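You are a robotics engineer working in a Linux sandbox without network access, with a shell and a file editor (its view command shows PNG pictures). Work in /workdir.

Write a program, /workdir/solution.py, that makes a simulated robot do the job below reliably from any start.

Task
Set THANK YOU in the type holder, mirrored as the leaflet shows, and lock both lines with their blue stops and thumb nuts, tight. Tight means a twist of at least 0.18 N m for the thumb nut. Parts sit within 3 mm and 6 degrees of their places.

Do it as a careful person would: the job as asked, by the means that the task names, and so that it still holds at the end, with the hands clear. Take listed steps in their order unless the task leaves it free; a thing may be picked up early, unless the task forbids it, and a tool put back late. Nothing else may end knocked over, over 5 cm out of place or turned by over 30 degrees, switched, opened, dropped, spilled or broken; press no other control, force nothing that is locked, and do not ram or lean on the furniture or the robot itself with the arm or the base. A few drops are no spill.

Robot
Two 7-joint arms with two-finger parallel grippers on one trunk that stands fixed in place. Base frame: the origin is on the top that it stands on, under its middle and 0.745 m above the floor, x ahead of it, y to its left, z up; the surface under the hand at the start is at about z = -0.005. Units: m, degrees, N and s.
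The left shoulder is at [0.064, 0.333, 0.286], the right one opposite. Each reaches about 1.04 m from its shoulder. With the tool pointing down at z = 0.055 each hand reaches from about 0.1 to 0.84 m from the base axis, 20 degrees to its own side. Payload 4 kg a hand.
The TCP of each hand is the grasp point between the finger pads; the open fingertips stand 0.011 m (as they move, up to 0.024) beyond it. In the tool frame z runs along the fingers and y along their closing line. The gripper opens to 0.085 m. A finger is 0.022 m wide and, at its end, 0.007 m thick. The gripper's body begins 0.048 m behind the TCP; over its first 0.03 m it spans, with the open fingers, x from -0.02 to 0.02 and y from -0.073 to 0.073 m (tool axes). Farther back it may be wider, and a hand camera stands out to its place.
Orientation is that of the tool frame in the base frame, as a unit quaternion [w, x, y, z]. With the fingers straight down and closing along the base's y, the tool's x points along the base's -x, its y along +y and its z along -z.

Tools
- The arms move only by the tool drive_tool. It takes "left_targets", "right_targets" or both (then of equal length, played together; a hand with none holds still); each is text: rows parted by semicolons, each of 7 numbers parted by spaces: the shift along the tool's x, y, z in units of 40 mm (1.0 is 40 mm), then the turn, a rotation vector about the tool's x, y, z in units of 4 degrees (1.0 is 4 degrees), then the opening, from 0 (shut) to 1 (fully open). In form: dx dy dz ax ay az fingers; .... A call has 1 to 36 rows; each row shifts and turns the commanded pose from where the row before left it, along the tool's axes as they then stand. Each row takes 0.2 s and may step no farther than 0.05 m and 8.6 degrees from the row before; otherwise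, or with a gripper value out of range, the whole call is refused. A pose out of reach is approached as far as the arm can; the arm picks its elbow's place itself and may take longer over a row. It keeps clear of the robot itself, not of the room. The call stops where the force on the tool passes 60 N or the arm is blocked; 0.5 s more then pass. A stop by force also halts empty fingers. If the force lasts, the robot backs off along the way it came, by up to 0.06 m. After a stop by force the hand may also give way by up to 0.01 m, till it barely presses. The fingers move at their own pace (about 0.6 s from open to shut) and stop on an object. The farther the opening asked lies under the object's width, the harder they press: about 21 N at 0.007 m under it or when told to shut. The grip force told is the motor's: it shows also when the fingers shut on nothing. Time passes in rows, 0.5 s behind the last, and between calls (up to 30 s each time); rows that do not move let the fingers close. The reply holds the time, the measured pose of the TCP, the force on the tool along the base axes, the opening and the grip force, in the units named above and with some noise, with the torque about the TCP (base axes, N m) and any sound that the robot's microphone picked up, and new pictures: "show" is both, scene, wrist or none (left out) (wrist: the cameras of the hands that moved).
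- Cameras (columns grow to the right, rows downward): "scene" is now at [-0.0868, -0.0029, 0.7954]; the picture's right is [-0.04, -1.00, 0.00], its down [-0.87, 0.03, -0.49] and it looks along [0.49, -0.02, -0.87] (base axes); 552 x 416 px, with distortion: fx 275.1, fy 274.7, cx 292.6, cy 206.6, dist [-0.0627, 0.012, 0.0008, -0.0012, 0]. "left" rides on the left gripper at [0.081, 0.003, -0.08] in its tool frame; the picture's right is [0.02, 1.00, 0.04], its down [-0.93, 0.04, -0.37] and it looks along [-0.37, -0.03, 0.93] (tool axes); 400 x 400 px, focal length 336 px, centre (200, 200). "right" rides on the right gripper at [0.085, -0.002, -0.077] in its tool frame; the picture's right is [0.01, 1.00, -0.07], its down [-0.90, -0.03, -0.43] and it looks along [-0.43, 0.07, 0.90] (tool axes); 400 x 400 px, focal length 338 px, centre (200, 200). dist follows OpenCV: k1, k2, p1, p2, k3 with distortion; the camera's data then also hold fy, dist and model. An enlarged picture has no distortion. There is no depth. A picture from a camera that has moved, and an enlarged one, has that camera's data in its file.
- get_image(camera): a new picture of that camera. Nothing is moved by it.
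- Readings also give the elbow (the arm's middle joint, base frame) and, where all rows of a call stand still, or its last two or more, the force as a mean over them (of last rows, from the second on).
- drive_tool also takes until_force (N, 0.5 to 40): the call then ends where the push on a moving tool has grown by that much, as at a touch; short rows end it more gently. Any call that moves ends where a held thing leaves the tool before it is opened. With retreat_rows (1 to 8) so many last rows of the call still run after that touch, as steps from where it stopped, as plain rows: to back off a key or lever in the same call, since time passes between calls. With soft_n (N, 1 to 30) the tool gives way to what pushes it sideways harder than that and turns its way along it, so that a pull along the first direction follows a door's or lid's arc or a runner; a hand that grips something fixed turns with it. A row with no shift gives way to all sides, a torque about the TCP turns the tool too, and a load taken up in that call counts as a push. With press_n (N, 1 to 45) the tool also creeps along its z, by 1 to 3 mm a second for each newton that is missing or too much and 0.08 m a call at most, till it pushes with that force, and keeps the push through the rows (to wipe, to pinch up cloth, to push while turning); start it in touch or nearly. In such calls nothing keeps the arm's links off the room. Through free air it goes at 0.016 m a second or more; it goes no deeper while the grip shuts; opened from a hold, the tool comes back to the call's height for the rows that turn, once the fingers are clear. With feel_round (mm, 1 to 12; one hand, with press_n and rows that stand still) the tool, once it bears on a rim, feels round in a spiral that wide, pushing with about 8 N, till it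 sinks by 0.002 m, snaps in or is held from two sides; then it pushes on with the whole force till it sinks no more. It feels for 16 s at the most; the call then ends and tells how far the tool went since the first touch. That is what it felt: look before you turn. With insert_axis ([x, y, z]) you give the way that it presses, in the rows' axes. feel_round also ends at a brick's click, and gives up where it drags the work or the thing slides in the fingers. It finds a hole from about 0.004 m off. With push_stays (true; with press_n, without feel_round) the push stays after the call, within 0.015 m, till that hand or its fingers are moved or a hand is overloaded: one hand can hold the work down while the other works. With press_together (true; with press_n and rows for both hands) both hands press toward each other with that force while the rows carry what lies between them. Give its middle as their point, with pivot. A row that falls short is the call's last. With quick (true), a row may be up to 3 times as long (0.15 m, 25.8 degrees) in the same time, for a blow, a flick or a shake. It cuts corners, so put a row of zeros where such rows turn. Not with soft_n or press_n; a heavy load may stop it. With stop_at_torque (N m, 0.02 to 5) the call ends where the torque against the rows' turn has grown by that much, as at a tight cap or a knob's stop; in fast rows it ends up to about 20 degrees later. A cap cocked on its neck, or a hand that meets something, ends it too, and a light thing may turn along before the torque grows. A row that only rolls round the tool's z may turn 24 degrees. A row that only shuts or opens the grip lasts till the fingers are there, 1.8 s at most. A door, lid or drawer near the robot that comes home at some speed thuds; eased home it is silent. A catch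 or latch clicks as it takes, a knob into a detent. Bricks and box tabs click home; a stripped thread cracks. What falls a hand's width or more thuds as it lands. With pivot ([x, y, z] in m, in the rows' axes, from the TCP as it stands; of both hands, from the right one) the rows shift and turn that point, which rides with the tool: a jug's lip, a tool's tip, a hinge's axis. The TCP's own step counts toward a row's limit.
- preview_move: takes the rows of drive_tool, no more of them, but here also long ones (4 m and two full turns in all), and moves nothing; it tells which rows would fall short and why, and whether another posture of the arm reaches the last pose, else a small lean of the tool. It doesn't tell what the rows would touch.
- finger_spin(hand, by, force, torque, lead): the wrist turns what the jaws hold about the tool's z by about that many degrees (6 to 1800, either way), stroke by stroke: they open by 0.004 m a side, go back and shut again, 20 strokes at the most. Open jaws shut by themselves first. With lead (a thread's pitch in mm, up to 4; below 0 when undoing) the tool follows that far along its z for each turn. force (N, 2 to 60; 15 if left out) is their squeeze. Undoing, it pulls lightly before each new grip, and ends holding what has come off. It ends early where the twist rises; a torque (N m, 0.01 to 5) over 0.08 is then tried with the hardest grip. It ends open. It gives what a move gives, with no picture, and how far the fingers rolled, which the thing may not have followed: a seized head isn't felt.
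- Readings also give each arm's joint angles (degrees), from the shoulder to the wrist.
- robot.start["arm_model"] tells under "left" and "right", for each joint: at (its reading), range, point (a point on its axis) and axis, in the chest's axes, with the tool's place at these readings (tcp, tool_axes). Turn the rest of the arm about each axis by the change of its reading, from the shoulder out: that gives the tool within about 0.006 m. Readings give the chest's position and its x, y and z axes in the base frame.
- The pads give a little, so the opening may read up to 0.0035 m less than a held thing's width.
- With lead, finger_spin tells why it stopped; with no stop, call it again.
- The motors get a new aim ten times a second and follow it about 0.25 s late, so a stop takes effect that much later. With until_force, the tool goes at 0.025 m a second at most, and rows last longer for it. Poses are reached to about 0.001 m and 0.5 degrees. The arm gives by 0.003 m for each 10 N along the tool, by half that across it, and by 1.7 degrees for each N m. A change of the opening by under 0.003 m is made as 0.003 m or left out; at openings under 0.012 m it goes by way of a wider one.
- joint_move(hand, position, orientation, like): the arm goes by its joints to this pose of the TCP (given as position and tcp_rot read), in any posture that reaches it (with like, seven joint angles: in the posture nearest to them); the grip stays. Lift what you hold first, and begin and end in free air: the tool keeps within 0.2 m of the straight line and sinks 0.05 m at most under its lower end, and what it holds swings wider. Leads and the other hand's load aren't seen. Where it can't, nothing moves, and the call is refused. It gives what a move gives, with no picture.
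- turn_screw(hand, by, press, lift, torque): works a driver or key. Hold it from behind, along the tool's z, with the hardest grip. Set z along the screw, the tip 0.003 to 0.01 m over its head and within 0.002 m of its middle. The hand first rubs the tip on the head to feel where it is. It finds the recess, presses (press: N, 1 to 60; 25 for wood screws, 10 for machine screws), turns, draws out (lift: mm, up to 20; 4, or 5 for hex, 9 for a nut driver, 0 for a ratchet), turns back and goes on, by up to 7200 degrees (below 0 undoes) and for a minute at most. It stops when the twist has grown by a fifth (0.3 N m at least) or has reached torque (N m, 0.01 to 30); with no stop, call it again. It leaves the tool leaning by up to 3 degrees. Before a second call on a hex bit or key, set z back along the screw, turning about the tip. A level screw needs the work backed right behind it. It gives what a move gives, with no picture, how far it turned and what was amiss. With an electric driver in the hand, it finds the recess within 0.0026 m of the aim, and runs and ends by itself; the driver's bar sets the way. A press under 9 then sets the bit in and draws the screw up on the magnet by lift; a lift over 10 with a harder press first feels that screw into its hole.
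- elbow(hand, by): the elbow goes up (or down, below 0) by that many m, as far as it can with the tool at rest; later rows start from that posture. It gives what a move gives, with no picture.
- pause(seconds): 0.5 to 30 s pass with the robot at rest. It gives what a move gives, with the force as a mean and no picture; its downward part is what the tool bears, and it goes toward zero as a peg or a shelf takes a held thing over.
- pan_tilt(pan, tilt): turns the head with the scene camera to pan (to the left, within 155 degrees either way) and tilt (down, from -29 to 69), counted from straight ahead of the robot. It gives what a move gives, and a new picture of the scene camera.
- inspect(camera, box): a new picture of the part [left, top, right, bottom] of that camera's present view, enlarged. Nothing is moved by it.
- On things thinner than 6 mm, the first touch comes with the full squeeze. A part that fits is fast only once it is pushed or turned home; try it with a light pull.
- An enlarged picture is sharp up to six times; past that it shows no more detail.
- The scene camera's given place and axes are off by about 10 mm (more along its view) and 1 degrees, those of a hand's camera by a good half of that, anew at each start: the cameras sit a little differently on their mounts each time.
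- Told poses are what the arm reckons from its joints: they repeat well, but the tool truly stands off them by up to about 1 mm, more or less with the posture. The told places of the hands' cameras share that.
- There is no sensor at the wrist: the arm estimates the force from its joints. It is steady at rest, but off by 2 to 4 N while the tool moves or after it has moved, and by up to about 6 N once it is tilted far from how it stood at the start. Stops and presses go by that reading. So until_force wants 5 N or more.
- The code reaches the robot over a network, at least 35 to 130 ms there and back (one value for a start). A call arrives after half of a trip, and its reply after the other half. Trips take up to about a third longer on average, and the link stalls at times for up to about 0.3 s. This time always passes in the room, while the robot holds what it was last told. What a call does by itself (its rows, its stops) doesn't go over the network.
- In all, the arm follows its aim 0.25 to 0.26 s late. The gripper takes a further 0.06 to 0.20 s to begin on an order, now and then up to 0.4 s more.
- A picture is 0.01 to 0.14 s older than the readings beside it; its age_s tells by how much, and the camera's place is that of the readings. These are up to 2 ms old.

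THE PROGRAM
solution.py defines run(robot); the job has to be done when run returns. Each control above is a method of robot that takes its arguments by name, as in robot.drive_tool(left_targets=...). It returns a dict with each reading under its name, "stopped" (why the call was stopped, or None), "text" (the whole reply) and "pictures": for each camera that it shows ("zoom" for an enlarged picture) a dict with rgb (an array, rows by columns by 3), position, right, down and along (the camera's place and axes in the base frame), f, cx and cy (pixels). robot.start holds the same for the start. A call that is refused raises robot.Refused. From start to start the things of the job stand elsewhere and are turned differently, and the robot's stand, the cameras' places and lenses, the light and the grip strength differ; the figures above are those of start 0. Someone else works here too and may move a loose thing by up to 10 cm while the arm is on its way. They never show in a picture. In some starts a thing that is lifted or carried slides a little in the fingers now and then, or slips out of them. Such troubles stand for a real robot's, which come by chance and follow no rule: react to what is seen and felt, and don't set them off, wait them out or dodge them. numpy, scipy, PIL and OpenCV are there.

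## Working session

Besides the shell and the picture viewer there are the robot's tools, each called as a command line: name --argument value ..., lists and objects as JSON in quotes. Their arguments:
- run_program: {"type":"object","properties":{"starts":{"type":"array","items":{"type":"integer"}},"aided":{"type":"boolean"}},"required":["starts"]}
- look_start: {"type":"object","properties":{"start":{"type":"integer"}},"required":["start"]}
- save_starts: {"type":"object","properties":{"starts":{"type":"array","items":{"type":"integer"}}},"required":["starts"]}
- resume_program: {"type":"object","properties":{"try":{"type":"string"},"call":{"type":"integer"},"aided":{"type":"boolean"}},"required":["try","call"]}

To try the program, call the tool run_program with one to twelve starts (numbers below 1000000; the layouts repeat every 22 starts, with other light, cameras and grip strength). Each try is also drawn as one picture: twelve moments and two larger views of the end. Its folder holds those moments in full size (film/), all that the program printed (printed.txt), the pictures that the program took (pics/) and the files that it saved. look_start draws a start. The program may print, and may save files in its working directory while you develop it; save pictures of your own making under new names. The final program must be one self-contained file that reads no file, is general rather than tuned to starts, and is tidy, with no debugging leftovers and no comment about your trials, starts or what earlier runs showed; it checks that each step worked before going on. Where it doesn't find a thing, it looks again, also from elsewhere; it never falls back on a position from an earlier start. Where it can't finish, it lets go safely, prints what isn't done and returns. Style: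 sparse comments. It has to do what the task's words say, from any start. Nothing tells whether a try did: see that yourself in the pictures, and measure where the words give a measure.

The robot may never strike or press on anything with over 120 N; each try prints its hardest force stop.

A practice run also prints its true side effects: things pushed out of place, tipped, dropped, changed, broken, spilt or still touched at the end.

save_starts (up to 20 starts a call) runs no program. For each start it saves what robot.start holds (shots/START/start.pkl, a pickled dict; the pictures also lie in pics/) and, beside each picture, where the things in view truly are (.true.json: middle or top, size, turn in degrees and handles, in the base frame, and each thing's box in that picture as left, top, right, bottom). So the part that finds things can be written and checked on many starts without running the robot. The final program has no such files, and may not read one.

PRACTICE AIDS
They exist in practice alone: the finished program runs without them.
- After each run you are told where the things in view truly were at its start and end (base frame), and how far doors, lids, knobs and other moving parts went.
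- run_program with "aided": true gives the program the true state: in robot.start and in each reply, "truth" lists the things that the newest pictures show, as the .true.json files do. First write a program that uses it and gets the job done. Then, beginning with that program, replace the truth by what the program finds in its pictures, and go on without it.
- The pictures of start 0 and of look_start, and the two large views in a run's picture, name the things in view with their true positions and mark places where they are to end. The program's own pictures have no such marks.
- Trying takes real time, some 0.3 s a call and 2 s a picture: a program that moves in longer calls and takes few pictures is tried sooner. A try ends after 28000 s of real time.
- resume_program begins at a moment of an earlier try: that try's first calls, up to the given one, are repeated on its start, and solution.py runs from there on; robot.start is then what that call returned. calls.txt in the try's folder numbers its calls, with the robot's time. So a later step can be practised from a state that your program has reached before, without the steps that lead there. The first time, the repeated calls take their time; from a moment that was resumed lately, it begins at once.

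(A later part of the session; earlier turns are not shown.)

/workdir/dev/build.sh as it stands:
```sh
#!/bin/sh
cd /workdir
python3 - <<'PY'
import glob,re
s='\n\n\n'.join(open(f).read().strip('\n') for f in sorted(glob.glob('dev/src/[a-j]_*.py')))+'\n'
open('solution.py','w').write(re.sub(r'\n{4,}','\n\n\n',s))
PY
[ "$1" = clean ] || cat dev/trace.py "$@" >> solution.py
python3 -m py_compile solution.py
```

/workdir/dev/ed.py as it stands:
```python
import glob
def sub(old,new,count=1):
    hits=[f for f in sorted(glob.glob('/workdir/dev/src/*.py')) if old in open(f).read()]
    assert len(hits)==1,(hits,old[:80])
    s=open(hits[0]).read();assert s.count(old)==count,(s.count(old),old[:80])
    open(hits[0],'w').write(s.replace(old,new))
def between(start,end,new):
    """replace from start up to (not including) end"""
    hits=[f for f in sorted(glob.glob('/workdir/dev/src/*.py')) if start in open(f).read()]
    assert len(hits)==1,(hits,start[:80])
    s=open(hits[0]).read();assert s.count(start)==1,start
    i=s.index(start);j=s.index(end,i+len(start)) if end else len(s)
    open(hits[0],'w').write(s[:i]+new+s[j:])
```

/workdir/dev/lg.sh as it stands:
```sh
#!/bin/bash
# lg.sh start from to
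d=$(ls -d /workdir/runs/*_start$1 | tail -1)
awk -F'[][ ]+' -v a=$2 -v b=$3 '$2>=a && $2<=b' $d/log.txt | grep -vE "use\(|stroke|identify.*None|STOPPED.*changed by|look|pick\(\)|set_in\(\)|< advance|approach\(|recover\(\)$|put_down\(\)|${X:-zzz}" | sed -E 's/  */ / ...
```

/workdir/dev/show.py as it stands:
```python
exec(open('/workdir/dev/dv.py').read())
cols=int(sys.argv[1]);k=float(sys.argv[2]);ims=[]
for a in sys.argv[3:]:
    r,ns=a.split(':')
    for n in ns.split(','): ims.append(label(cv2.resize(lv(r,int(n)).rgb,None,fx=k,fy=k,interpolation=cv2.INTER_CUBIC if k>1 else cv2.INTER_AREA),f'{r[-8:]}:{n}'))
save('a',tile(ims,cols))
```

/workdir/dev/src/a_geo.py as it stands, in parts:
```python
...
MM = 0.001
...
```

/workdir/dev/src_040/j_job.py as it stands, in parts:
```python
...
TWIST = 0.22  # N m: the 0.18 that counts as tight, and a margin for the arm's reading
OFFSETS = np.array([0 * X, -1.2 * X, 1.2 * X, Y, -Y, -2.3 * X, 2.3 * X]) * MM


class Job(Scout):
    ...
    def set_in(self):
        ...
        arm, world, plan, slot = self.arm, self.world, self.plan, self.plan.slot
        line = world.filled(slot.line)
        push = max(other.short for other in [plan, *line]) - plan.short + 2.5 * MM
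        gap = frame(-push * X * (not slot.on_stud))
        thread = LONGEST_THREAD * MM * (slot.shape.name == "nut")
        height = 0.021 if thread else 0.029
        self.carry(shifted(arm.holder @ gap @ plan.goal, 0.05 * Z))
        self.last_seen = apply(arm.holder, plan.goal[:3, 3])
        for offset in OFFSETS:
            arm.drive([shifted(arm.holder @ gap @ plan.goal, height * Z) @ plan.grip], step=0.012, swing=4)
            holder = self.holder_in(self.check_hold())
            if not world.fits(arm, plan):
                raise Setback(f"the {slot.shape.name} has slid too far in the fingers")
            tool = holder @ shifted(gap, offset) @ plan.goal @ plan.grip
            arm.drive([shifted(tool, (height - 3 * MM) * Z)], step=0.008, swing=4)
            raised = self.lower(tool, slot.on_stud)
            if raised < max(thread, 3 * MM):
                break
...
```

```bash
cd /workdir && python3 dev/show.py 4 0.75 61:435,455,460,465,479,483,489,491,494,506,557,567; N=70 W=150 X='travel\(' dev/lg.sh 61 483 590 
```

```text
[ 483] SLOT the U of line 2 view483 False [-0.37 0.09] dz-0.0 a0.3 s0.32 short0.0
[ 483] < audit = False 
[ 483] advance(the U of line 2)
[ 483] find(U, None) = <U [ 320.1 -441.6 14.4] yaw-46.3 tilt0 s0.96 m103> 
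[ 483] choose_plan(the U of line 2) = <plan right c26 grip[-5.9 0. 24. ] lean0 -> the U of line 2> 
[ 491] < approach !! the U is not as it was
[ 492] recover()  
[ 492] advance(the U of line 2)
[ 492] find(U, [ 0.3201 -0.4416 0.0144])
[ 492] search_holder(., [ 0.3201 -0.4416 0.0144], [0.15 0.3 0. ])
[ 496] id = <K [ 344. -397.1 14.4] yaw-45.3 tilt0 s0.97 m132> 
[ 496] id = <O [ 331.3 -453.9 14.4] yaw132.1 tilt0 s0.97 m146> 
[ 496] id = <N [ 355.2 -409.2 14.4] yaw134.3 tilt0 s0.94 m104> 
[ 496] id = <O [ 331.3 -453.9 14.4] yaw132.2 tilt0 s0.98 m147> 
[ 496] id = <O [ 331.3 -453.9 14.4] yaw132.1 tilt0 s0.96 m146> 
[ 496] id = <A [ 367.6 -422.3 14.4] yaw-46.6 tilt0 s0.93 m96> 
[ 500] id = <stop [ 321.2 -373.1 12.9] yaw-46.1 tilt0 s0.94 m103> 
[ 500] id = <K [ 343.8 -396.8 14.4] yaw-46.3 tilt0 s0.99 m157> 
[ 500] id = <K [ 343.8 -396.8 14.4] yaw-46.3 tilt0 s0.99 m158> 
[ 504] id = <O [ 330.6 -454.2 14.4] yaw134.1 tilt0 s0.85 m188> 
[ 504] id = <T [ 379.9 -438.7 19.6] yaw60.2 tilt83 s0.75 m72> 
[ 504] id = <A [ 366.9 -422.5 14.4] yaw-45.8 tilt0 s0.93 m147> 
[ 504] id = <Y [ 343.5 -466.8 14.4] yaw-46.8 tilt0 s0.92 m171> 
[ 504] id = <T [ 390. -446.3 14.4] yaw-46.3 tilt0 s0.88 m146> 
[ 504] id = <long [ 358.8 -482.5 12.9] yaw133.7 tilt0 s0.98 m117> 
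[ 504] id = <long [ 358.8 -482.5 12.9] yaw133.7 tilt0 s0.97 m117> 
[ 504] id = <T [ 390. -446.3 14.4] yaw-46.3 tilt0 s0.88 m145> 
[ 508] id = <stop [ 312.4 -359.8 23.5] yaw-47.2 tilt9 s0.71 m65> 
[ 508] id = <stop [ 321.8 -372.5 12.9] yaw-46.2 tilt0 s0.93 m113> 
[ 508] < search_holder = False 
[ 508] survey(., 0.36)
[ 523] id = <U [ 181.3 -221.8 3.3] yaw-159.4 tilt0 s0.90 m96> 
[ 523] < survey = True 
[ 523] < find = <U [ 181.3 -221.8 3.3] yaw-159.4 tilt0 s0.90 m96> 
[ 523] choose_plan(the U of line 2) = <plan right c34 grip[-2.4 0. 24.3] lean20 -> table [ 0.311 -0.648 0.003]> 
[ 527] id = <U [ 184.2 -219.8 3.3] yaw-159.5 tilt0 s0.90 m181> 
[ 527] < approach = <U [ 184.2 -219.8 3.3] yaw-159.5 tilt0 s0.90 m96> 
[ 527] choose_plan(the U of line 2) = <plan right c37 grip[ 3.9 0. 20.2] lean20 -> table [ 0.311 -0.648 0.003]> 
[ 529] reach_in([ 180.6 -221.2 23.5]h20.5l20.0)  at [ 179.4 -221. 23.8]h20.4l19.9 F[ 1. 1.3 -0.5] open31.9 
[ 531] < pick  at [ 180. -220.6 64. ]h20.6l20.2 F[ 0.8 0.3 -1.7] open21.1 
[ 534] check_hold() = view534 grip [ 4.1 -0.5 20.6]h180.0l21.5 
[ 536] lower([ 314.4 -646. 24. ]h-140.0l21.5, True) = 0.0002465 at [ 314.8 -645.4 24.2]h-140.0l21.5 F[-0.4 -0.1 2.2] open21.1 
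[ 538] < put_down = False 
[ 538] advance(the U of line 2)
[ 538] find(U, [ 0.3109 -0.6482 0.0033]) = <U [ 310.9 -648.2 3.3] yaw40.0 tilt0 s0.90 m96> 
[ 538] choose_plan(the U of line 2) = <plan right c14 grip[-5.9 0. 24. ] lean0 -> the U of line 2> 
[ 542] < approach !! the U is not as it was
[ 543] recover()  
[ 543] advance(the U of line 2)
[ 543] find(U, [ 0.3109 -0.6482 0.0033])
[ 543] survey(., 0.36)
[ 546] id = <U [ 314.8 -646.6 3.3] yaw40.1 tilt0 s0.97 m111> 
[ 546] < survey = True 
[ 546] < find = <U [ 314.8 -646.6 3.3] yaw40.1 tilt0 s0.97 m111> 
[ 546] choose_plan(the U of line 2) = <plan right c14 grip[-5.9 0. 24. ] lean0 -> the U of line 2> 
[ 550] id = <U [ 314.1 -646.4 3.3] yaw39.9 tilt0 s0.99 m232> 
[ 550] < approach = <U [ 314.1 -646.4 3.3] yaw39.9 tilt0 s0.97 m111> 
[ 552] reach_in([ 309.6 -650.2 27.3]h39.9l0.0)  at [ 309.2 -649.7 27.3]h39.5l0.3 F[ 1. -0.9 1.4] open32.4 
[ 554] < pick  at [ 309.8 -650.3 67.5]h39.5l0.3 F[-0.8 -0.5 -0.9] open21.1 
[ 557] check_hold() = view557 grip [-5.6 0. 24.4]h-0.0l0.7 
[ 559] lower([ 314. -435.5 38.7]h-46.2l0.7, False) = 0.000836 at [ 314.3 -435.4 39.5]h-45.9l0.8 F[-1.3 -0.5 0.9] open21.1 
[ 562] close_line([ 315.7 -437.3 38.7]h-46.2l0.7, [ 0.6928 -0.7211 0. ])  at [ 316.1 -437.6 39.5]h-45.9l0.8 F[-1. 0.8 2.8] open21.1 
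[ 565] SLOT the U of line 2 view565 True [-0.97 0.13] dz0.0 a0.5 s0.96 short0.0
[ 565] < set_in = True 
[ 565] audit([the long of line 2, the Y of line 2, the O of line 2, the U of line 2])
[ 567] SLOT the long of line 2 view567 True [0.24 0.28] dz0.0 a0.0 s0.98 short0.0
[ 567] SLOT the Y of line 2 view567 True [-0.18 0.15] dz0.0 a0.3 s0.98 short0.0
[ 567] SLOT the O of line 2 view567 True [-0.27 -0.45] dz0.0 a0.4 s0.95 short0.0
[ 567] SLOT the U of line 2 view567 True [-0.47 0.17] dz0.0 a0.5 s0.94 short0.0
[ 567] < audit = True 
```

View /workdir/dev/a.png

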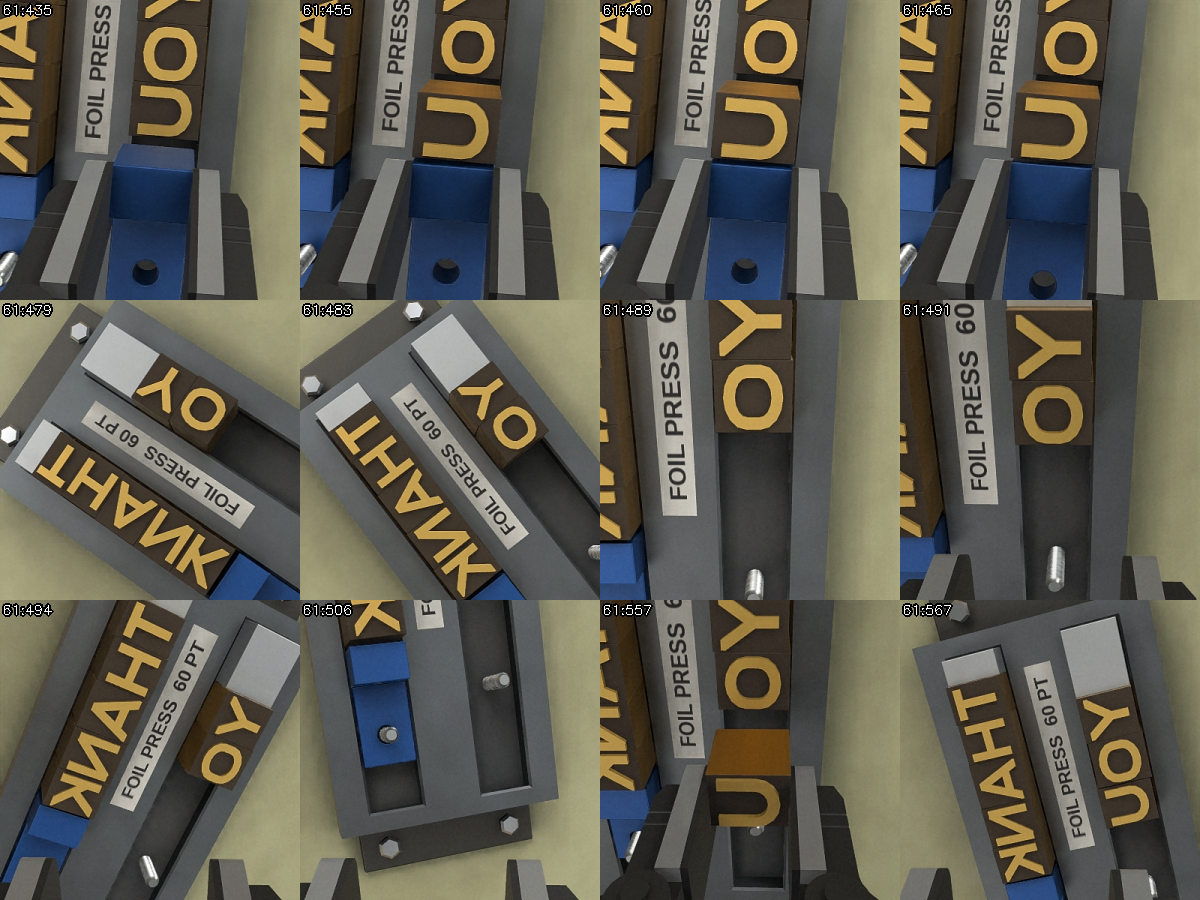

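```bash
cd /workdir && cat dev/src/h_plan.py
```

```text
# ---------------------------------------------------------------- planning

PICK_PLAY, RELEASE_PLAY, SPIN_PLAY, LEAST_PLAY = 11 * MM, 7 * MM, 6 * MM, 4 * MM
BACK_OFF = frame(-0.055 * Z)
OVERLOOKS = frame([(-0.035, 0, -0.09), (-0.02, 0.04, -0.08), (-0.02, -0.04, -0.08),
                   (0, 0, -0.12), (0.04, 0, -0.09)])
ACROSS_Y = np.eye(3)
ACROSS = ACROSS_Y, turn(Z, 90), turn(X, 90)


def handy(tools):
    """Whether the tool leans little enough, and has its fingers more beside than over each other."""
    return (lean_of(tools) < 63) & (abs(tools[..., 2, 1]) < 0.7)


def over_table(tools, gap):
    fingers, hand = (Obstacles(0).clearance(tools, balls)
                     for balls in (finger_balls(gap), hand_balls(gap + PICK_PLAY)))
    return handy(tools) & (fingers > 2.2 * MM) & (hand > 8.6 * MM)


def pick_gaps(part, width):
    """The openings with which the fingers hold a part and reach round it."""
    return width, width + (LEAST_PLAY if part.cramped else PICK_PLAY)


def variety(tools, costs):
    """Which grip is the cheapest for each way that the tool can point, the best first."""
    order = np.argsort(costs)[:np.isfinite(costs).sum()]
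    _, firsts = np.unique(np.round(tools[order, :3, :3], 2).reshape(-1, 9), axis=0, return_index=True)
    return order[np.sort(firsts)]


class Grips:
    """Ways to hold a part across one of its axes: tool poses in its frame, and their costs."""

    def __init__(self, shape, across):
        half = abs(shape.half @ across)
        self.width = 2 * half[1]
        u, v = np.meshgrid(*(np.arange(0.35 * MM - h, h, 0.7 * MM) for h in half[::2]))
        face = np.column_stack([u.ravel(), 0 * u.ravel(), v.ravel()])
        solid, side = Obstacles(-1, shape.boxes), (half[1] - 0.02 * MM) * Y
        face = face[np.all(solid.distance(np.stack([face + side, face - side]) @ across.T) < 0, 0)]
        grid = np.meshgrid(np.arange(-15, 15.1, 1.5), np.arange(6, 23, 1.2))
        shift, depth = np.reshape(grid, (2, -1, 1)) * MM
        tools, costs = [], []
        for axes in turn(Y, np.arange(0, 360, 10)):
            x, _, z = (face @ axes).T
            touched = (abs(x - x.mean() - shift) < FINGER_HALF_WIDTH) & (z < z.min() + depth - MM)
            weights = touched / np.maximum(touched.sum(1, keepdims=True), 1)
            spread = np.sqrt(abs(weights @ (x ** 2 + z ** 2) - (weights @ x) ** 2 - (weights @ z) ** 2)) / MM
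            lever = (weights @ x - x.mean()) / MM
            off_centre = abs(lever - shift[:, 0] / MM)
            lacking = np.maximum(min(100, len(face) / 3) - touched.sum(1), 0)
            cost = 0.1 * off_centre ** 2 + 24 * np.maximum(off_centre - 6.5, 0)
            cost += 0.2 * abs(lever) + 0.4 * lacking
            good = (touched.sum(1) >= 36) & (off_centre < 8.5)
            places = (x.mean() + shift) * X + (z.min() + depth - tip_reach(self.width)) * Z
            for flip in turn(Z, [0, 180]):
                tools.append(frame(axes=across @ axes) @ frame(places[good], flip))
                costs.append(60 / spread[good] + cost[good])
        self.tools, self.costs = np.concatenate(tools), np.concatenate(costs)


@dataclass(eq=False)
class Slot:
    """A part's place in the holder's frame, and the part once it is there. Where the hand cannot get to
    the place, the part is left short of it, and the next ones push it home. A nut is raised till run down."""

    shape: Shape
    line: int
    pose: np.ndarray
    part: Sighting = None
    short: float = 0.0
    raised: float = 0.0
    tight: bool = False

    @property
    def on_stud(self):
        return self.shape.name in ("stop", "nut")

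    def present_pose(self):
        return shifted(self.pose, self.raised * Z - self.short * X)

    def __str__(self):
        return f"the {self.shape.name} of line {self.line + 1}"


def make_slots(shapes, scale):
    """All places, in the leaflet's order: spacing blocks, letters, stops, nuts."""
    blocks, letters, stops, nuts = [], [], [], []
    for line, names in enumerate(LINES):
        end = np.array([0, CHANNEL_Y[line], -CHANNEL_DEPTH]) * scale * MM
        stud = end + STUD_X[line] * scale * MM * X
        for name in names:
            shape = shapes[name]
            slot = Slot(shape, line, frame(end + shape.half * [-1, 0, 1]))
            (blocks if shape.is_block else letters).append(slot)
            end = end - (2 * shape.half[0] + 0.05 * MM) * X
        stop, nut = BLOCK_HEIGHT / 2 * Z - STOP_HOLE * X, (STOP_PLATE + NUT_HEIGHT / 2) * Z
        stops.append(Slot(shapes["stop"], line, frame(stud + stop * scale * MM)))
        nuts.append(Slot(shapes["nut"], line, frame(stud + nut * scale * MM)))
    return blocks + letters + stops + nuts


@dataclass(eq=False)
class Plan:
    """Which arm holds a part how, and where the part goes: into a slot, or onto the table."""

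    cost: float
    arm: Arm
    grip: np.ndarray
    width: float
    goal: np.ndarray
    slot: Slot = None
    short: float = 0.0
    sweep: np.ndarray = None
    taker: Arm = None


def cheapest(plans):
    possible = (plan for plan in plans if plan and np.isfinite(plan.cost))
    return min(possible, key=lambda plan: plan.cost, default=None)


class World:
    """What is known of the table, and the plans that follow from it."""

    def __init__(self, arms):
        self.arms = arms
        self.table, self.scale = TALLEST, USUAL_SCALE
        self.holder = self.holder_model = self.map = None
        self.shapes, self.slots, self.parts, self.leaflet, self.board = {}, [], [], [], []
        self.feet = [box((-0.053, 0.053), (-0.053, 0.053), (-0.02, 0.003), frame(arm.base)) for arm in arms]
        self.failures, self.refuted = [], []
        self._grips, self._rests = {}, {}

    def grips(self, shape, across=ACROSS_Y):
        key = shape.name, across.tobytes()
        if key not in self._grips:
            self._grips[key] = Grips(shape, across)
        return self._grips[key]

    def rests(self, shape):
        """How a part can be put on the table: the cost of the moves that it then takes to right it, its pose
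        and grips for the first move. Where the table is in the fingers' way, it is let go just over it."""
        if shape not in self._rests:
            turns = (frame(axes=rest) @ twin for twin in shape.symmetries for rest in shape.rests)
            turns = {tuple(np.round(pose[2], 2) + 0): pose for pose in turns}.values()
            poses = [shifted(pose, (drop - shape.foot(pose)) * Z) for drop in (0, 7 * MM) for pose in turns]
            grips = [self.grips(shape, across) for across in ACROSS]
            tools, costs = map(np.concatenate, zip(*((each.tools, each.costs) for each in grips)))
            puts = np.block([[over_table(pose @ each.tools, each.width) for each in grips] for pose in poses])
            takes = np.tile(puts[:len(turns)], (2, 1))
            moving = np.array([not shape.is_upright(pose) for pose in poses])
            efforts, dropping = 300 * moving, np.repeat([0, 200], len(turns))
            for _ in range(4):
                efforts = dropping + moving * (150 + np.where(takes @ puts.T, efforts, 900).min(1))
            onward = [tools[variety(tools, np.where(fit & puts[efforts < effort].any(0), costs, np.inf))]
                      for fit, effort in zip(takes, efforts - dropping)]
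            self._rests[shape] = sorted(zip(efforts, poses, onward), key=lambda rest: rest[0])
        return self._rests[shape]

    def loose_parts(self):
        return [part for part in self.parts if all(slot.part is not part for slot in self.slots)]

    def filled(self, line):
        return [slot for slot in self.slots if slot.part and slot.line == line]

    def all_found(self):
        wanted = Counter(slot.shape.name for slot in self.slots)
        missing = wanted - Counter(part.shape.name for part in self.parts if part.legible)
        unread = sum(not part.legible for part in self.parts)
        return set(missing) <= set(LETTERS) and missing.total() <= unread

    def over_holder(self, point, margin):
        bounds = np.array([FLANGE_X, BODY_Y]) * self.scale * MM
        offset = apply(inverse(self.holder), point)[:2] - bounds.mean(1)
        return all(abs(offset) < np.ptp(bounds, axis=1) / 2 + [margin, max(margin, 0)])

    def grounded(self, part, view, doubt):
        """A part's pose, moved along the line of sight onto the nearest thing that could bear it."""
        foot, poses = part.shape.foot(part.pose), []
        top, board = self.holder[2, 3], Obstacles(-1, self.board)
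        channel = top - CHANNEL_DEPTH * self.scale * MM
        for level, bears in ((self.table, lambda place: True),
                             (self.table + BOARD_HEIGHT, lambda place: board.distance(place) < 0.022),
                             (top, lambda place: self.over_holder(place, 0)),
                             (channel, lambda place: self.over_holder(place, 0))):
            place = view.at_height(part.place, part.place[2] + level - foot)
            if bears(place) and abs(level - max(foot, self.table)) < doubt:
                poses.append(frame(place, part.pose[:3, :3]))
        return min(poses, key=lambda pose: abs(pose[2, 3] - part.place[2]), default=part.pose)

    def part_boxes(self, *without):
        return [item for part in self.parts if part not in without
                for item in moved(part.pose, part.shape.boxes)]

    def rods(self, arm, column=0.055):
        """The arms' columns, the head's mast and the other arm."""
        rods = [(0 * Z, 0.3 * Z, 0.05), (0.3 * Z, np.array([-0.14, 0, 0.85]), 0.06)]
        for other in self.arms:
            rods += [(other.base, other.base + 0.3 * Z, column)] + other.rods() * (other is not arm)
        return rods

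    def screens(self, arm, tool):
        """What may block the view of a hand's camera, but for the hand."""
        _, elbow, wrist = elbow_up(arm.base, tool)
        own = [(arm.base + SHOULDER_Z * Z, elbow, 0.06), (elbow, wrist, 0.05)]
        return self.leaflet + self.feet + [rod_box(*rod) for rod in self.rods(arm, 0.047) + own]

    def obstacles(self, arm, *without):
        boxes = self.leaflet + self.feet + self.board + self.part_boxes(*without)
        if self.holder_model:
            boxes += moved(shifted(self.holder, MM * Z), self.holder_model.boxes)
        return Obstacles(self.table + 1.5 * MM, boxes, self.rods(arm))

    def costs(self, arm, tools, gaps, obstacles, lean_cost):
        """How awkward it is to stand at each tool pose and to come and go from there."""
        flat = tools.reshape(-1, 4, 4)
        lean = lean_of(flat)
        cost = np.where(handy(flat), lean_cost * lean * (1 + (lean / 60) ** 3), np.inf)
        close = obstacles.near(flat[:, :3, 3].mean(0), np.ptp(flat[:, :3, 3], axis=0).max() / 2 + 0.05)

        def table(poses):
            room = Obstacles(obstacles.table).clearance(poses, finger_balls(gaps[0])[::6])
            return np.where(room > 0, 0, np.inf)

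        def fingers(poses):
            room = np.min([close.clearance(poses, finger_balls(gap)) for gap in gaps], 0) / MM
            return np.where(room > 0.6, 2.5 * np.maximum(2.5 - room, 0), np.inf)

        def hand(poses):
            room = obstacles.arm_clearance(arm.base, poses, max(gaps)) / MM
            return np.where(room > 7, 0.5 * np.maximum(22 - room, 0), np.inf)

        def failed(poses):
            return sum(25 * (length(poses[:, :3, 3] - pose[:3, 3]) < 0.06) * (angle_between(poses, pose) < 8)
                       for other, pose in self.failures if other is arm)

        tests = [table, lambda poses: strain(arm.base, poses), fingers, hand, failed,
                 lambda poses: 0.2 * strain(arm.base, poses @ BACK_OFF),
                 lambda poses: 0.2 * strain(arm.base, shifted(poses, 0.075 * Z)),
                 lambda poses: 0.2 * fingers(poses @ frame(-0.015 * Z)),
                 lambda poses: 0.2 * hand(poses @ BACK_OFF)]
        for test in tests:
            live = np.isfinite(cost)
            if live.any():
                cost[live] += test(flat[live])
        return cost.reshape(tools.shape[:-2])

    def pick_costs(self, arm, part, grips):
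        """For each grip: its cost, and the part's symmetry that gives it."""
        twins = part.shape.symmetries[:4 if part.shape.name == "nut" else 1]
        tools, gaps = part.pose @ twins[:, None] @ grips.tools, pick_gaps(part, grips.width)
        costs = self.costs(arm, tools, gaps, self.obstacles(arm, part), 0.25)
        return costs.min(0) + grips.costs, twins[costs.argmin(0)]

    def round_slot(self, arm, slot, short, part=None):
        """The obstacles at a slot. The fingers keep off the line, however it stands across its channel."""
        line = self.filled(slot.line) * (slot.shape.name != "nut")
        obstacles = self.obstacles(arm, part, *(other.part for other in line))
        obstacles.boxes += [(self.holder @ shifted(other.pose, -min(short, other.short) * X),
                             other.shape.half + 3 * MM * Y) for other in line]
        return obstacles

    def fits(self, arm, plan):
        """Whether a part can still be set as it now sits in the fingers."""
        tool, obstacles = self.holder @ plan.goal @ plan.grip, self.round_slot(arm, plan.slot, plan.short)
        return (obstacles.clearance(tool, finger_balls(plan.width)) > -0.7 * MM
                and obstacles.arm_clearance(arm.base, tool, plan.width) > 3 * MM)

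    def place_costs(self, arm, slot, short, grips, part):
        """For each grip: the cost of setting a part in a slot, and its pose in the holder."""
        goals = shifted(slot.pose, -short * X) @ slot.shape.symmetries
        tools, gaps = self.holder @ goals[:, None] @ grips.tools, [grips.width, grips.width + RELEASE_PLAY]
        costs = self.costs(arm, tools, gaps, self.round_slot(arm, slot, short, part), 0.5)
        return costs.min(0), goals[costs.argmin(0)]

    def plan_setting(self, part, slot, active):
        """The best way to take a part straight to its slot, and the arm and grips that suit the slot."""
        grips, plans, ideals = self.grips(slot.shape), [], []
        last = next(other for other in self.slots if other.shape.name == LINES[slot.line][-1])
        shorts = np.arange(0, max(slot.pose[0, 3] - last.pose[0, 3], 0) + MM, 8 * MM)
        for short, arm in itertools.product(shorts, self.arms):
            extra = 12 * (arm is not active) + 12 * (arm.holder is None) + 20 * (short > 0) + 0.2 * short / MM
            if short and any(ideal.cost < extra + 25 for ideal in ideals):
                continue
            place, goals = self.place_costs(arm, slot, short, grips, part)
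            allowed = grips.tools[variety(grips.tools, place + grips.costs)]
            ideals.append(Plan(np.min(place + grips.costs) + extra, arm, allowed, grips.width, slot.pose))
            if part.legible and np.isfinite(place).any():
                pick, twins = self.pick_costs(arm, part, grips)
                k = np.argmin(pick + place)
                plans.append(Plan(pick[k] + place[k] + extra, arm, twins[k] @ grips.tools[k], grips.width,
                                  goals[k] @ inverse(twins[k]), slot, short))
        return cheapest(plans), cheapest(ideals)

    def free_spots(self, arm, taker):
        """A few bare places, with their costs, for one arm to put a part and the taker to fetch it."""
        room = self.map.room()
        cells, room = self.map.cells[room > 0.035], room[room > 0.035]
        around = self.obstacles(arm)
        clear = Obstacles(-1, around.boxes, around.rods).distance(cells + 0.01 * Z)
        cost = 200 * np.maximum(0.12 - clear, 0) + 400 * np.maximum(0.07 - room, 0)
        cost += 15 * length(cells - self.holder[:3, 3]) + np.where(clear > 0.04, 0, np.inf)
        cost += 150 * np.maximum(0.12 - cells[:, 0], 0)
        cost += sum(30 * (length(cells - pose[:3, 3]) < 0.1) for _, pose in self.failures)
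        for other in (arm, taker):
            cost += 300 * np.maximum(abs(length(cells - other.base) - 0.46) - 0.1, 0)
        spots = []
        while len(spots) < 3 and np.isfinite(cost).any():
            spots.append((cost.min(), cells[np.argmin(cost)]))
            cost[length(cells - spots[-1][1]) < 0.08] = np.inf
        return spots

    def plan_rest(self, arm, taker, part, tools, costs, width, wanted=()):
        """The best of some grips and the best free place to put a part: as upright as it can be, and so
        that the taker can go on with it, in the end by one of the wanted grips."""
        plans, obstacles, gaps = [], self.obstacles(arm, part), [width, width + PICK_PLAY]
        spots, headings = self.free_spots(arm, taker), turn(Z, np.arange(0, 360, 20))
        for effort, lying, onward in self.rests(part.shape):
            if any(plan.cost < effort for plan in plans):
                break
            held, upright = lying @ tools, part.shape.is_upright(lying)
            chosen = variety(tools, np.where(over_table(held, width), costs + lean_of(held) / 4, np.inf))[:14]
            onward = wanted if upright else onward
            for spot_cost, spot in spots if len(chosen) else ():
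                goals = frame(spot, headings) @ lying
                later = np.full(len(goals), float(effort))
                if len(onward):
                    fetch = self.costs(taker, goals[:, None] @ onward, gaps, self.obstacles(taker, part), 0)
                    later += np.minimum(fetch.min(1), 160)
                later *= 1 + part.relays / 2
                later += spot_cost + 12 * abs(goals[:, :3, 0 if upright else 2] @ unit(spot - taker.base))
                total = self.costs(arm, goals[:, None] @ tools[chosen], gaps, obstacles, 0.25)
                total += costs[chosen] + later[:, None]
                g, k = np.unravel_index(np.argmin(total), total.shape)
                plans.append(Plan(total[g, k], arm, tools[chosen[k]], width, goals[g], taker=taker))
        return cheapest(plans)

    def plan_relay(self, part, taker, wanted=()):
        plans = []
        for arm, across in itertools.product(self.arms, ACROSS):
            grips = self.grips(part.shape, across)
            pick, twins = self.pick_costs(arm, part, grips)
            pick += 20 * (arm is not taker) + 4 * (across is not ACROSS_Y)
            good = np.isfinite(pick)
            if good.any():
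                tools = (twins @ grips.tools)[good]
                plans.append(self.plan_rest(arm, taker, part, tools, pick[good], grips.width, wanted))
        return cheapest(plans)

    def plan_strokes(self, slot, active):
        """The arm and grip that turn a nut farthest without meeting the stop's head."""
        grips, plans, angles = self.grips(slot.shape), [], np.arange(-60, 61, 3)
        nut, gaps = self.holder @ slot.pose, [grips.width, grips.width + SPIN_PLAY]
        for arm in self.arms:
            obstacles = self.obstacles(arm, slot.part)
            obstacles.boxes = [(pose, half + 0.8 * MM) for pose, half in obstacles.boxes]
            rough = grips.costs + self.costs(arm, nut @ grips.tools, gaps, obstacles, 0.5)
            for k in [k for k in np.argsort(rough)[:60] if np.isfinite(rough[k])]:
                tools = nut @ frame(axes=turn(Z, angles)) @ grips.tools[k]
                runs, _ = ndimage.label(np.isfinite(self.costs(arm, tools, gaps, obstacles, 0)))
                free = angles[runs == runs[len(angles) // 2]]
                cost = rough[k] + 900 / (np.ptp(free) + 1) + 8 * (arm is not active)
                plans.append(Plan(cost, arm, grips.tools[k], grips.width, nut, slot, sweep=free[[-1, 0]]))
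        return cheapest(plans)
```

```bash
cd /workdir && cat > dev/t47.py <<'EOF'
import glob,re,collections
C=collections.defaultdict(list)
for f in sorted(glob.glob('/workdir/runs/0[2-4]*/log.txt')):
    if int(f.split('/')[3][:3])<26: continue
    cur=None
    for l in open(f):
        m=re.search(r'choose_plan\(the (\w+).*<plan (\w+) c\d+ grip(\[[^]]*\]) lean(\d+) -> the',l)
        if m: cur=[m[1],f.split('/')[3],m[2],m[3],m[4],[]]; C[m[1] if m[1] in('stop','nut') else 'line'].append(cur)
        elif 'choose_plan' in l or 'recover' in l: cur=None
        m=re.search(r'lower\(.*\) = ([-0-9.e]+)',l)
        if m and cur: cur[-1].append(round(float(m[1])*1e3,1))
for k,v in C.items():
    v=[c for c in v if c[-1]]
    print(k,len(v),collections.Counter(len(c[-1]) for c in v))
    for c in v:
        if len(c[-1])>1: print('   ',*c)
print(collections.Counter((c[3],c[4]) for c in C['stop'] if c[-1]).most_common(12))
EOF
python3 dev/t47.py | cut -c1-150 | head -70
```

```text
line 878 Counter({1: 831, 2: 26, 7: 14, 3: 3, 6: 3, 5: 1})
    short 026_start16 right [ 0.   0.  25.6] 0 [3.9, 2.0]
    short 026_start19 right [-4.8  0.  26.5] 20 [8.5, 1.9]
    K 026_start19 right [-6.   0.  24.6] 0 [10.1, 7.8, 8.0, 8.0, 2.4]
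    O 026_start19 right [-4.4  0.  23.4] 0 [5.3, 0.6]
    short 026_start2 right [-0.1  0.  24.8] 0 [6.8, 6.0, 1.5]
    T 026_start2 right [-5.9  0.  23.7] 0 [6.4, 0.8]
    U 026_start2 right [-4.6  0.  23.7] 0 [6.2, 1.1]
    U 026_start7 right [-5.9  0.  24. ] 0 [7.5, 1.1]
    A 027_start22 left [-4.4  0.  23.8] 0 [5.5, 0.6]
    K 027_start32 left [-4.6  0.  23.1] 0 [5.1, -0.3]
    short 027_start61 right [-0.  0. 25.] 0 [3.2, 0.6]
    short 028_start28 right [-9.3  0.  25.4] 40 [3.4, 3.5, 3.3, 10.1, 3.5, 3.6, 3.4]
    U 028_start33 right [ 0.2  0.  27.1] 20 [6.0, 1.6]
    short 029_start103 right [-0.   0.  25.6] 0 [6.2, 0.9]
    U 029_start93 right [ 0.2  0.  27.1] 20 [6.5, 0.8]
    O 030_start8 left [ 4.3  0.  24.3] 0 [6.3, 1.3]
    U 031_start2 right [-4.6  0.  23.7] 0 [8.9, 2.4]
    N 031_start6 left [16.3  0.  25.1] 30 [23.3, 23.7, 23.4, 23.5, 23.2, 1.3]
    Y 032_start0 left [-4.3  0.  23.8] 0 [5.5, 0.7]
    Y 033_start10 left [-4.5  0.  24.3] 0 [3.1, 1.4]
    N 033_start13 right [ 4.4  0.  24. ] 0 [6.3, 2.0]
    Y 033_start13 right [-4.5  0.  24. ] 0 [20.0, 0.8]
    U 033_start14 left [-5.9  0.  24.3] 0 [6.2, 2.1]
    short 033_start4 right [-5.1  0.  27. ] 20 [6.6, 6.7, 0.9]
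    A 034_start19 right [-1.8  0.  25.3] 10 [6.2, 1.5]
    Y 034_start21 left [-4.6  0.  23.7] 0 [3.1, 1.7]
    H 036_start116 left [ 8.1  0.  29.4] 30 [23.5, 1.1]
    short 037_start0 left [-0.1  0.  24.9] 0 [6.4, 1.9]
    N 037_start0 left [ 4.6  0.  23.8] 0 [24.3, 23.6, 24.0, 24.4, 24.3, 24.2, 24.1]
    N 037_start116 left [15.1  0.  25.9] 30 [23.3, 23.2, 23.3, 23.1, 23.3, 23.3, 23.0]
    N 037_start3 right [-5.9  0.  24.5] 0 [22.8, 22.5, 22.5, 22.5, 22.5, 22.7, 22.4]
    N 039_start11 left [-9.1  0.  26. ] 10 [24.1, 24.7, 24.3, 24.2, 24.1, 24.4, 24.1]
    N 039_start116 left [15.1  0.  25.9] 30 [23.1, 23.0, 23.0, 23.3, 22.6, 22.8, 23.0]
    N 039_start16 right [ 4.7  0.  23.4] 0 [21.9, 22.2, 21.9, 22.0, 21.7, 21.7, 22.1]
    N 039_start28 left [15.1  0.  25.9] 30 [22.7, 23.0, 22.4, 22.6, 22.8, 22.5, 22.6]
    N 046_start123 right [ 4.5  0.  23.5] 0 [20.7, 0.8]
    A 046_start50 left [-15.2   0.   25.3] 40 [22.4, 23.4, 23.7, 23.9, 23.4, 22.6, 23.5]
    A 046_start50 left [-15.2   0.   25.3] 40 [21.3, 23.3, 22.7, 23.3, 23.8, 23.3, 23.0]
    A 046_start50 left [-15.2   0.   25.3] 40 [23.0, 23.5, 23.1, 23.2, 23.4, 22.9, 23.3]
    A 046_start50 left [-15.2   0.   25.3] 40 [20.2, 21.0, 23.4, 23.5, 23.6, 23.5, 23.4]
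    A 046_start50 left [-15.2   0.   25.3] 40 [21.0, 22.0, 21.8, 22.9, 23.9, 1.4]
    N 046_start50 left [17.6  0.  24.4] 30 [19.5, 19.0, 19.4]
    N 046_start50 left [17.6  0.  24.4] 30 [19.8, 19.7, 20.3, 19.8, 19.9, 19.5, 19.8]
    N 046_start50 left [17.6  0.  24.4] 30 [24.2, 23.6, 24.3, 23.7, 23.9, 2.2]
    K 046_start50 left [-10.3   0.   26.8] 30 [23.9, 24.3, 24.2, 24.0, 24.0, 24.0, 23.9]
    K 046_start50 left [-10.3   0.   26.8] 30 [23.6, 1.3]
    long 046_start61 right [-0.1  0.  26.3] 0 [5.7, 1.3]
stop 176 Counter({1: 135, 2: 19, 7: 10, 3: 9, 5: 2, 6: 1})
    stop 026_start16 right [10.5  0.  25.6] 0 [10.9, 16.9, 21.0]
    stop 026_start19 right [10.5  0.  25.6] 0 [7.1, 17.8, 21.2, 10.9, 21.1, 17.7, 21.7]
    stop 026_start2 right [18.3  0.  28.9] 20 [23.1, 3.1, 23.7, 17.4, 3.9, 19.0, 23.9]
    stop 026_start2 right [12.7  0.  24.8] 0 [13.3, 20.0, 13.5, 13.3, 11.5, 20.0, 24.2]
    stop 027_start22 left [12.5  0.  24.9] 0 [12.5, -0.5]
    stop 027_start25 right [10.1  0.  25.5] 0 [10.7, 10.0, 21.2, 16.8, 9.8, 16.4, 21.1]
    stop 027_start25 right [10.1  0.  25.5] 0 [21.0, -0.4]
    stop 027_start32 left [12.  0. 26.] 0 [6.9, -0.8]
    stop 027_start34 right [10.2  0.  25.3] 0 [6.3, 16.7, 11.3, 17.0, 5.9, -0.3]
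    stop 027_start35 right [10.7  0.  25.6] 0 [21.0, -1.9]
    stop 027_start36 left [10.3  0.  25.4] 0 [22.6, 0.8]
    stop 027_start37 right [ 9.   0.  25.6] 0 [20.4, -1.0]
    stop 027_start43 left [ 6.9  0.  27. ] 10 [23.4, 1.1]
    stop 028_start28 right [ 0.6  0.  25.9] 20 [5.3, 0.3]
    stop 028_start33 right [17.2  0.  28.5] 20 [22.1, 0.1]
    stop 028_start38 right [10.5  0.  25.6] 0 [8.6, -0.9]
    stop 028_start38 right [12.8  0.  27.3] 10 [19.8, -1.0]
    stop 028_start50 right [10.4  0.  25.9] 0 [8.2, 8.4, 8.6, 8.5, 8.7, 16.8, 22.2]
    stop 028_start50 right [10.4  0.  25.9] 0 [10.3, 0.5]
    stop 029_start103 right [13.1  0.  27.2] 10 [15.3, 18.3, 1.0]
    stop 029_start88 left [12.4  0.  24.9] 0 [24.4, 0.8]
```

```bash
cd /workdir && python3 dev/t47.py | cut -c1-150 | tail -n +71 | grep -vE " 02[0-9]_"
```

```text
    stop 030_start8 left [12.  0. 26.] 0 [24.4, 0.7]
    stop 030_start89 right [13.8  0.  27. ] 10 [5.5, 17.8, 0.4]
    stop 031_start11 right [20.6  0.  27.9] 30 [19.0, 19.9, 3.2, 18.9, 6.8, 19.1, 3.7]
    stop 031_start2 right [17.9  0.  28.8] 20 [19.0, 20.3, 4.6, 19.5, 19.8, 19.3, 3.2]
    stop 031_start5 right [15.8  0.  27.9] 20 [6.2, 18.9, 0.4]
    stop 032_start9 right [19.1  0.  27.3] 20 [5.9, 20.0, 5.7, 5.2, 20.4, 20.0, 5.9]
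    stop 033_start14 left [10.2  0.  25.3] 0 [22.8, 1.0]
    stop 033_start15 right [ 9.   0.  25.6] 0 [17.3, 17.9, 0.6]
    stop 033_start4 left [ 7.3  0.  27.2] 10 [21.2, -1.6]
    stop 034_start15 right [16.7  0.  26.8] 20 [3.1, 19.0, 1.3]
    stop 034_start18 right [13.1  0.  27.2] 10 [6.2, 15.2, 0.1]
    stop 034_start19 right [10.4  0.  25.6] 0 [6.9, 17.8, 12.6, 6.6, 0.6]
    stop 037_start0 left [12.4  0.  24.9] 0 [19.4, 0.5]
    stop 037_start3 right [10.7  0.  25.5] 0 [10.7, 18.4, 11.4, 17.5, 0.8]
    stop 039_start16 right [12.7  0.  27.2] 10 [16.4, 17.6, 0.6]
    stop 046_start33 right [15.8  0.  27.9] 20 [19.7, 18.7, 1.1]
    stop 046_start37 right [10.5  0.  25.6] 0 [8.8, 0.2]
    stop 046_start38 right [12.7  0.  27.2] 10 [15.8, 0.1]
    stop 046_start61 left [ 5.5  0.  26.3] 20 [5.1, 5.2, 4.9, 4.5, 4.2, 16.0, 19.5]
nut 163 Counter({1: 148, 2: 10, 3: 3, 5: 1, 6: 1})
    nut 032_start0 left [ 0.2  0.2 21.3] 0 [13.5, 8.2]
    nut 033_start7 left [ 3.3  0.  23.1] 20 [12.1, 11.0, 11.9, 12.1, 11.9, 6.9]
    nut 037_start0 left [-0.1  0.1 21.2] 0 [12.0, 6.7]
    nut 039_start16 right [ 1.2  0.  22.8] 10 [11.4, 11.5, 6.8]
    nut 046_start123 right [ 3.4 -3.4 23.1] 30 [11.6, 6.7]
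    nut 046_start29 left [ 1.9  0.  23.6] 20 [12.0, 6.7]
    nut 046_start33 left [ 1.5  0.  20.8] 0 [10.3, 6.0]
[(('[10.5  0.  25.6]', '0'), 11), (('[10.1  0.  25.5]', '0'), 7), (('[12.5  0.  24.9]', '0'), 7), (('[15.8  0.  27.9]', '20'), 7), (('[10.5  0.  25.9]
```

```bash
cd /workdir && cp -r dev/src dev/src_046 && cat > dev/e.py <<'EOF'
from ed import *
sub("""OFFSETS = np.array([0 * X, -1.2 * X, 1.2 * X, Y, -Y, -2.3 * X, 2.3 * X]) * MM
""", """STUD_OFFSETS = np.array([0 * X, -1.2 * X, 1.2 * X, Y, -Y, -2.3 * X, 2.3 * X]) * MM
CHANNEL_OFFSETS = np.array([0 * X, -2.5 * X, -6 * X, Y - 4 * X, -Y - 4 * X, 1.5 * X]) * MM
""")
sub("""        for offset in OFFSETS:
""", """        for offset in STUD_OFFSETS if slot.on_stud else CHANNEL_OFFSETS:
""")
EOF
python3 dev/e.py && dev/build.sh && grep -n "OFFSETS" dev/src/*.py dev/trace.py
```

```text
dev/src/j_job.py:6:STUD_OFFSETS = np.array([0 * X, -1.2 * X, 1.2 * X, Y, -Y, -2.3 * X, 2.3 * X]) * MM
dev/src/j_job.py:7:CHANNEL_OFFSETS = np.array([0 * X, -2.5 * X, -6 * X, Y - 4 * X, -Y - 4 * X, 1.5 * X]) * MM
dev/src/j_job.py:198:        for offset in STUD_OFFSETS if slot.on_stud else CHANNEL_OFFSETS:
```

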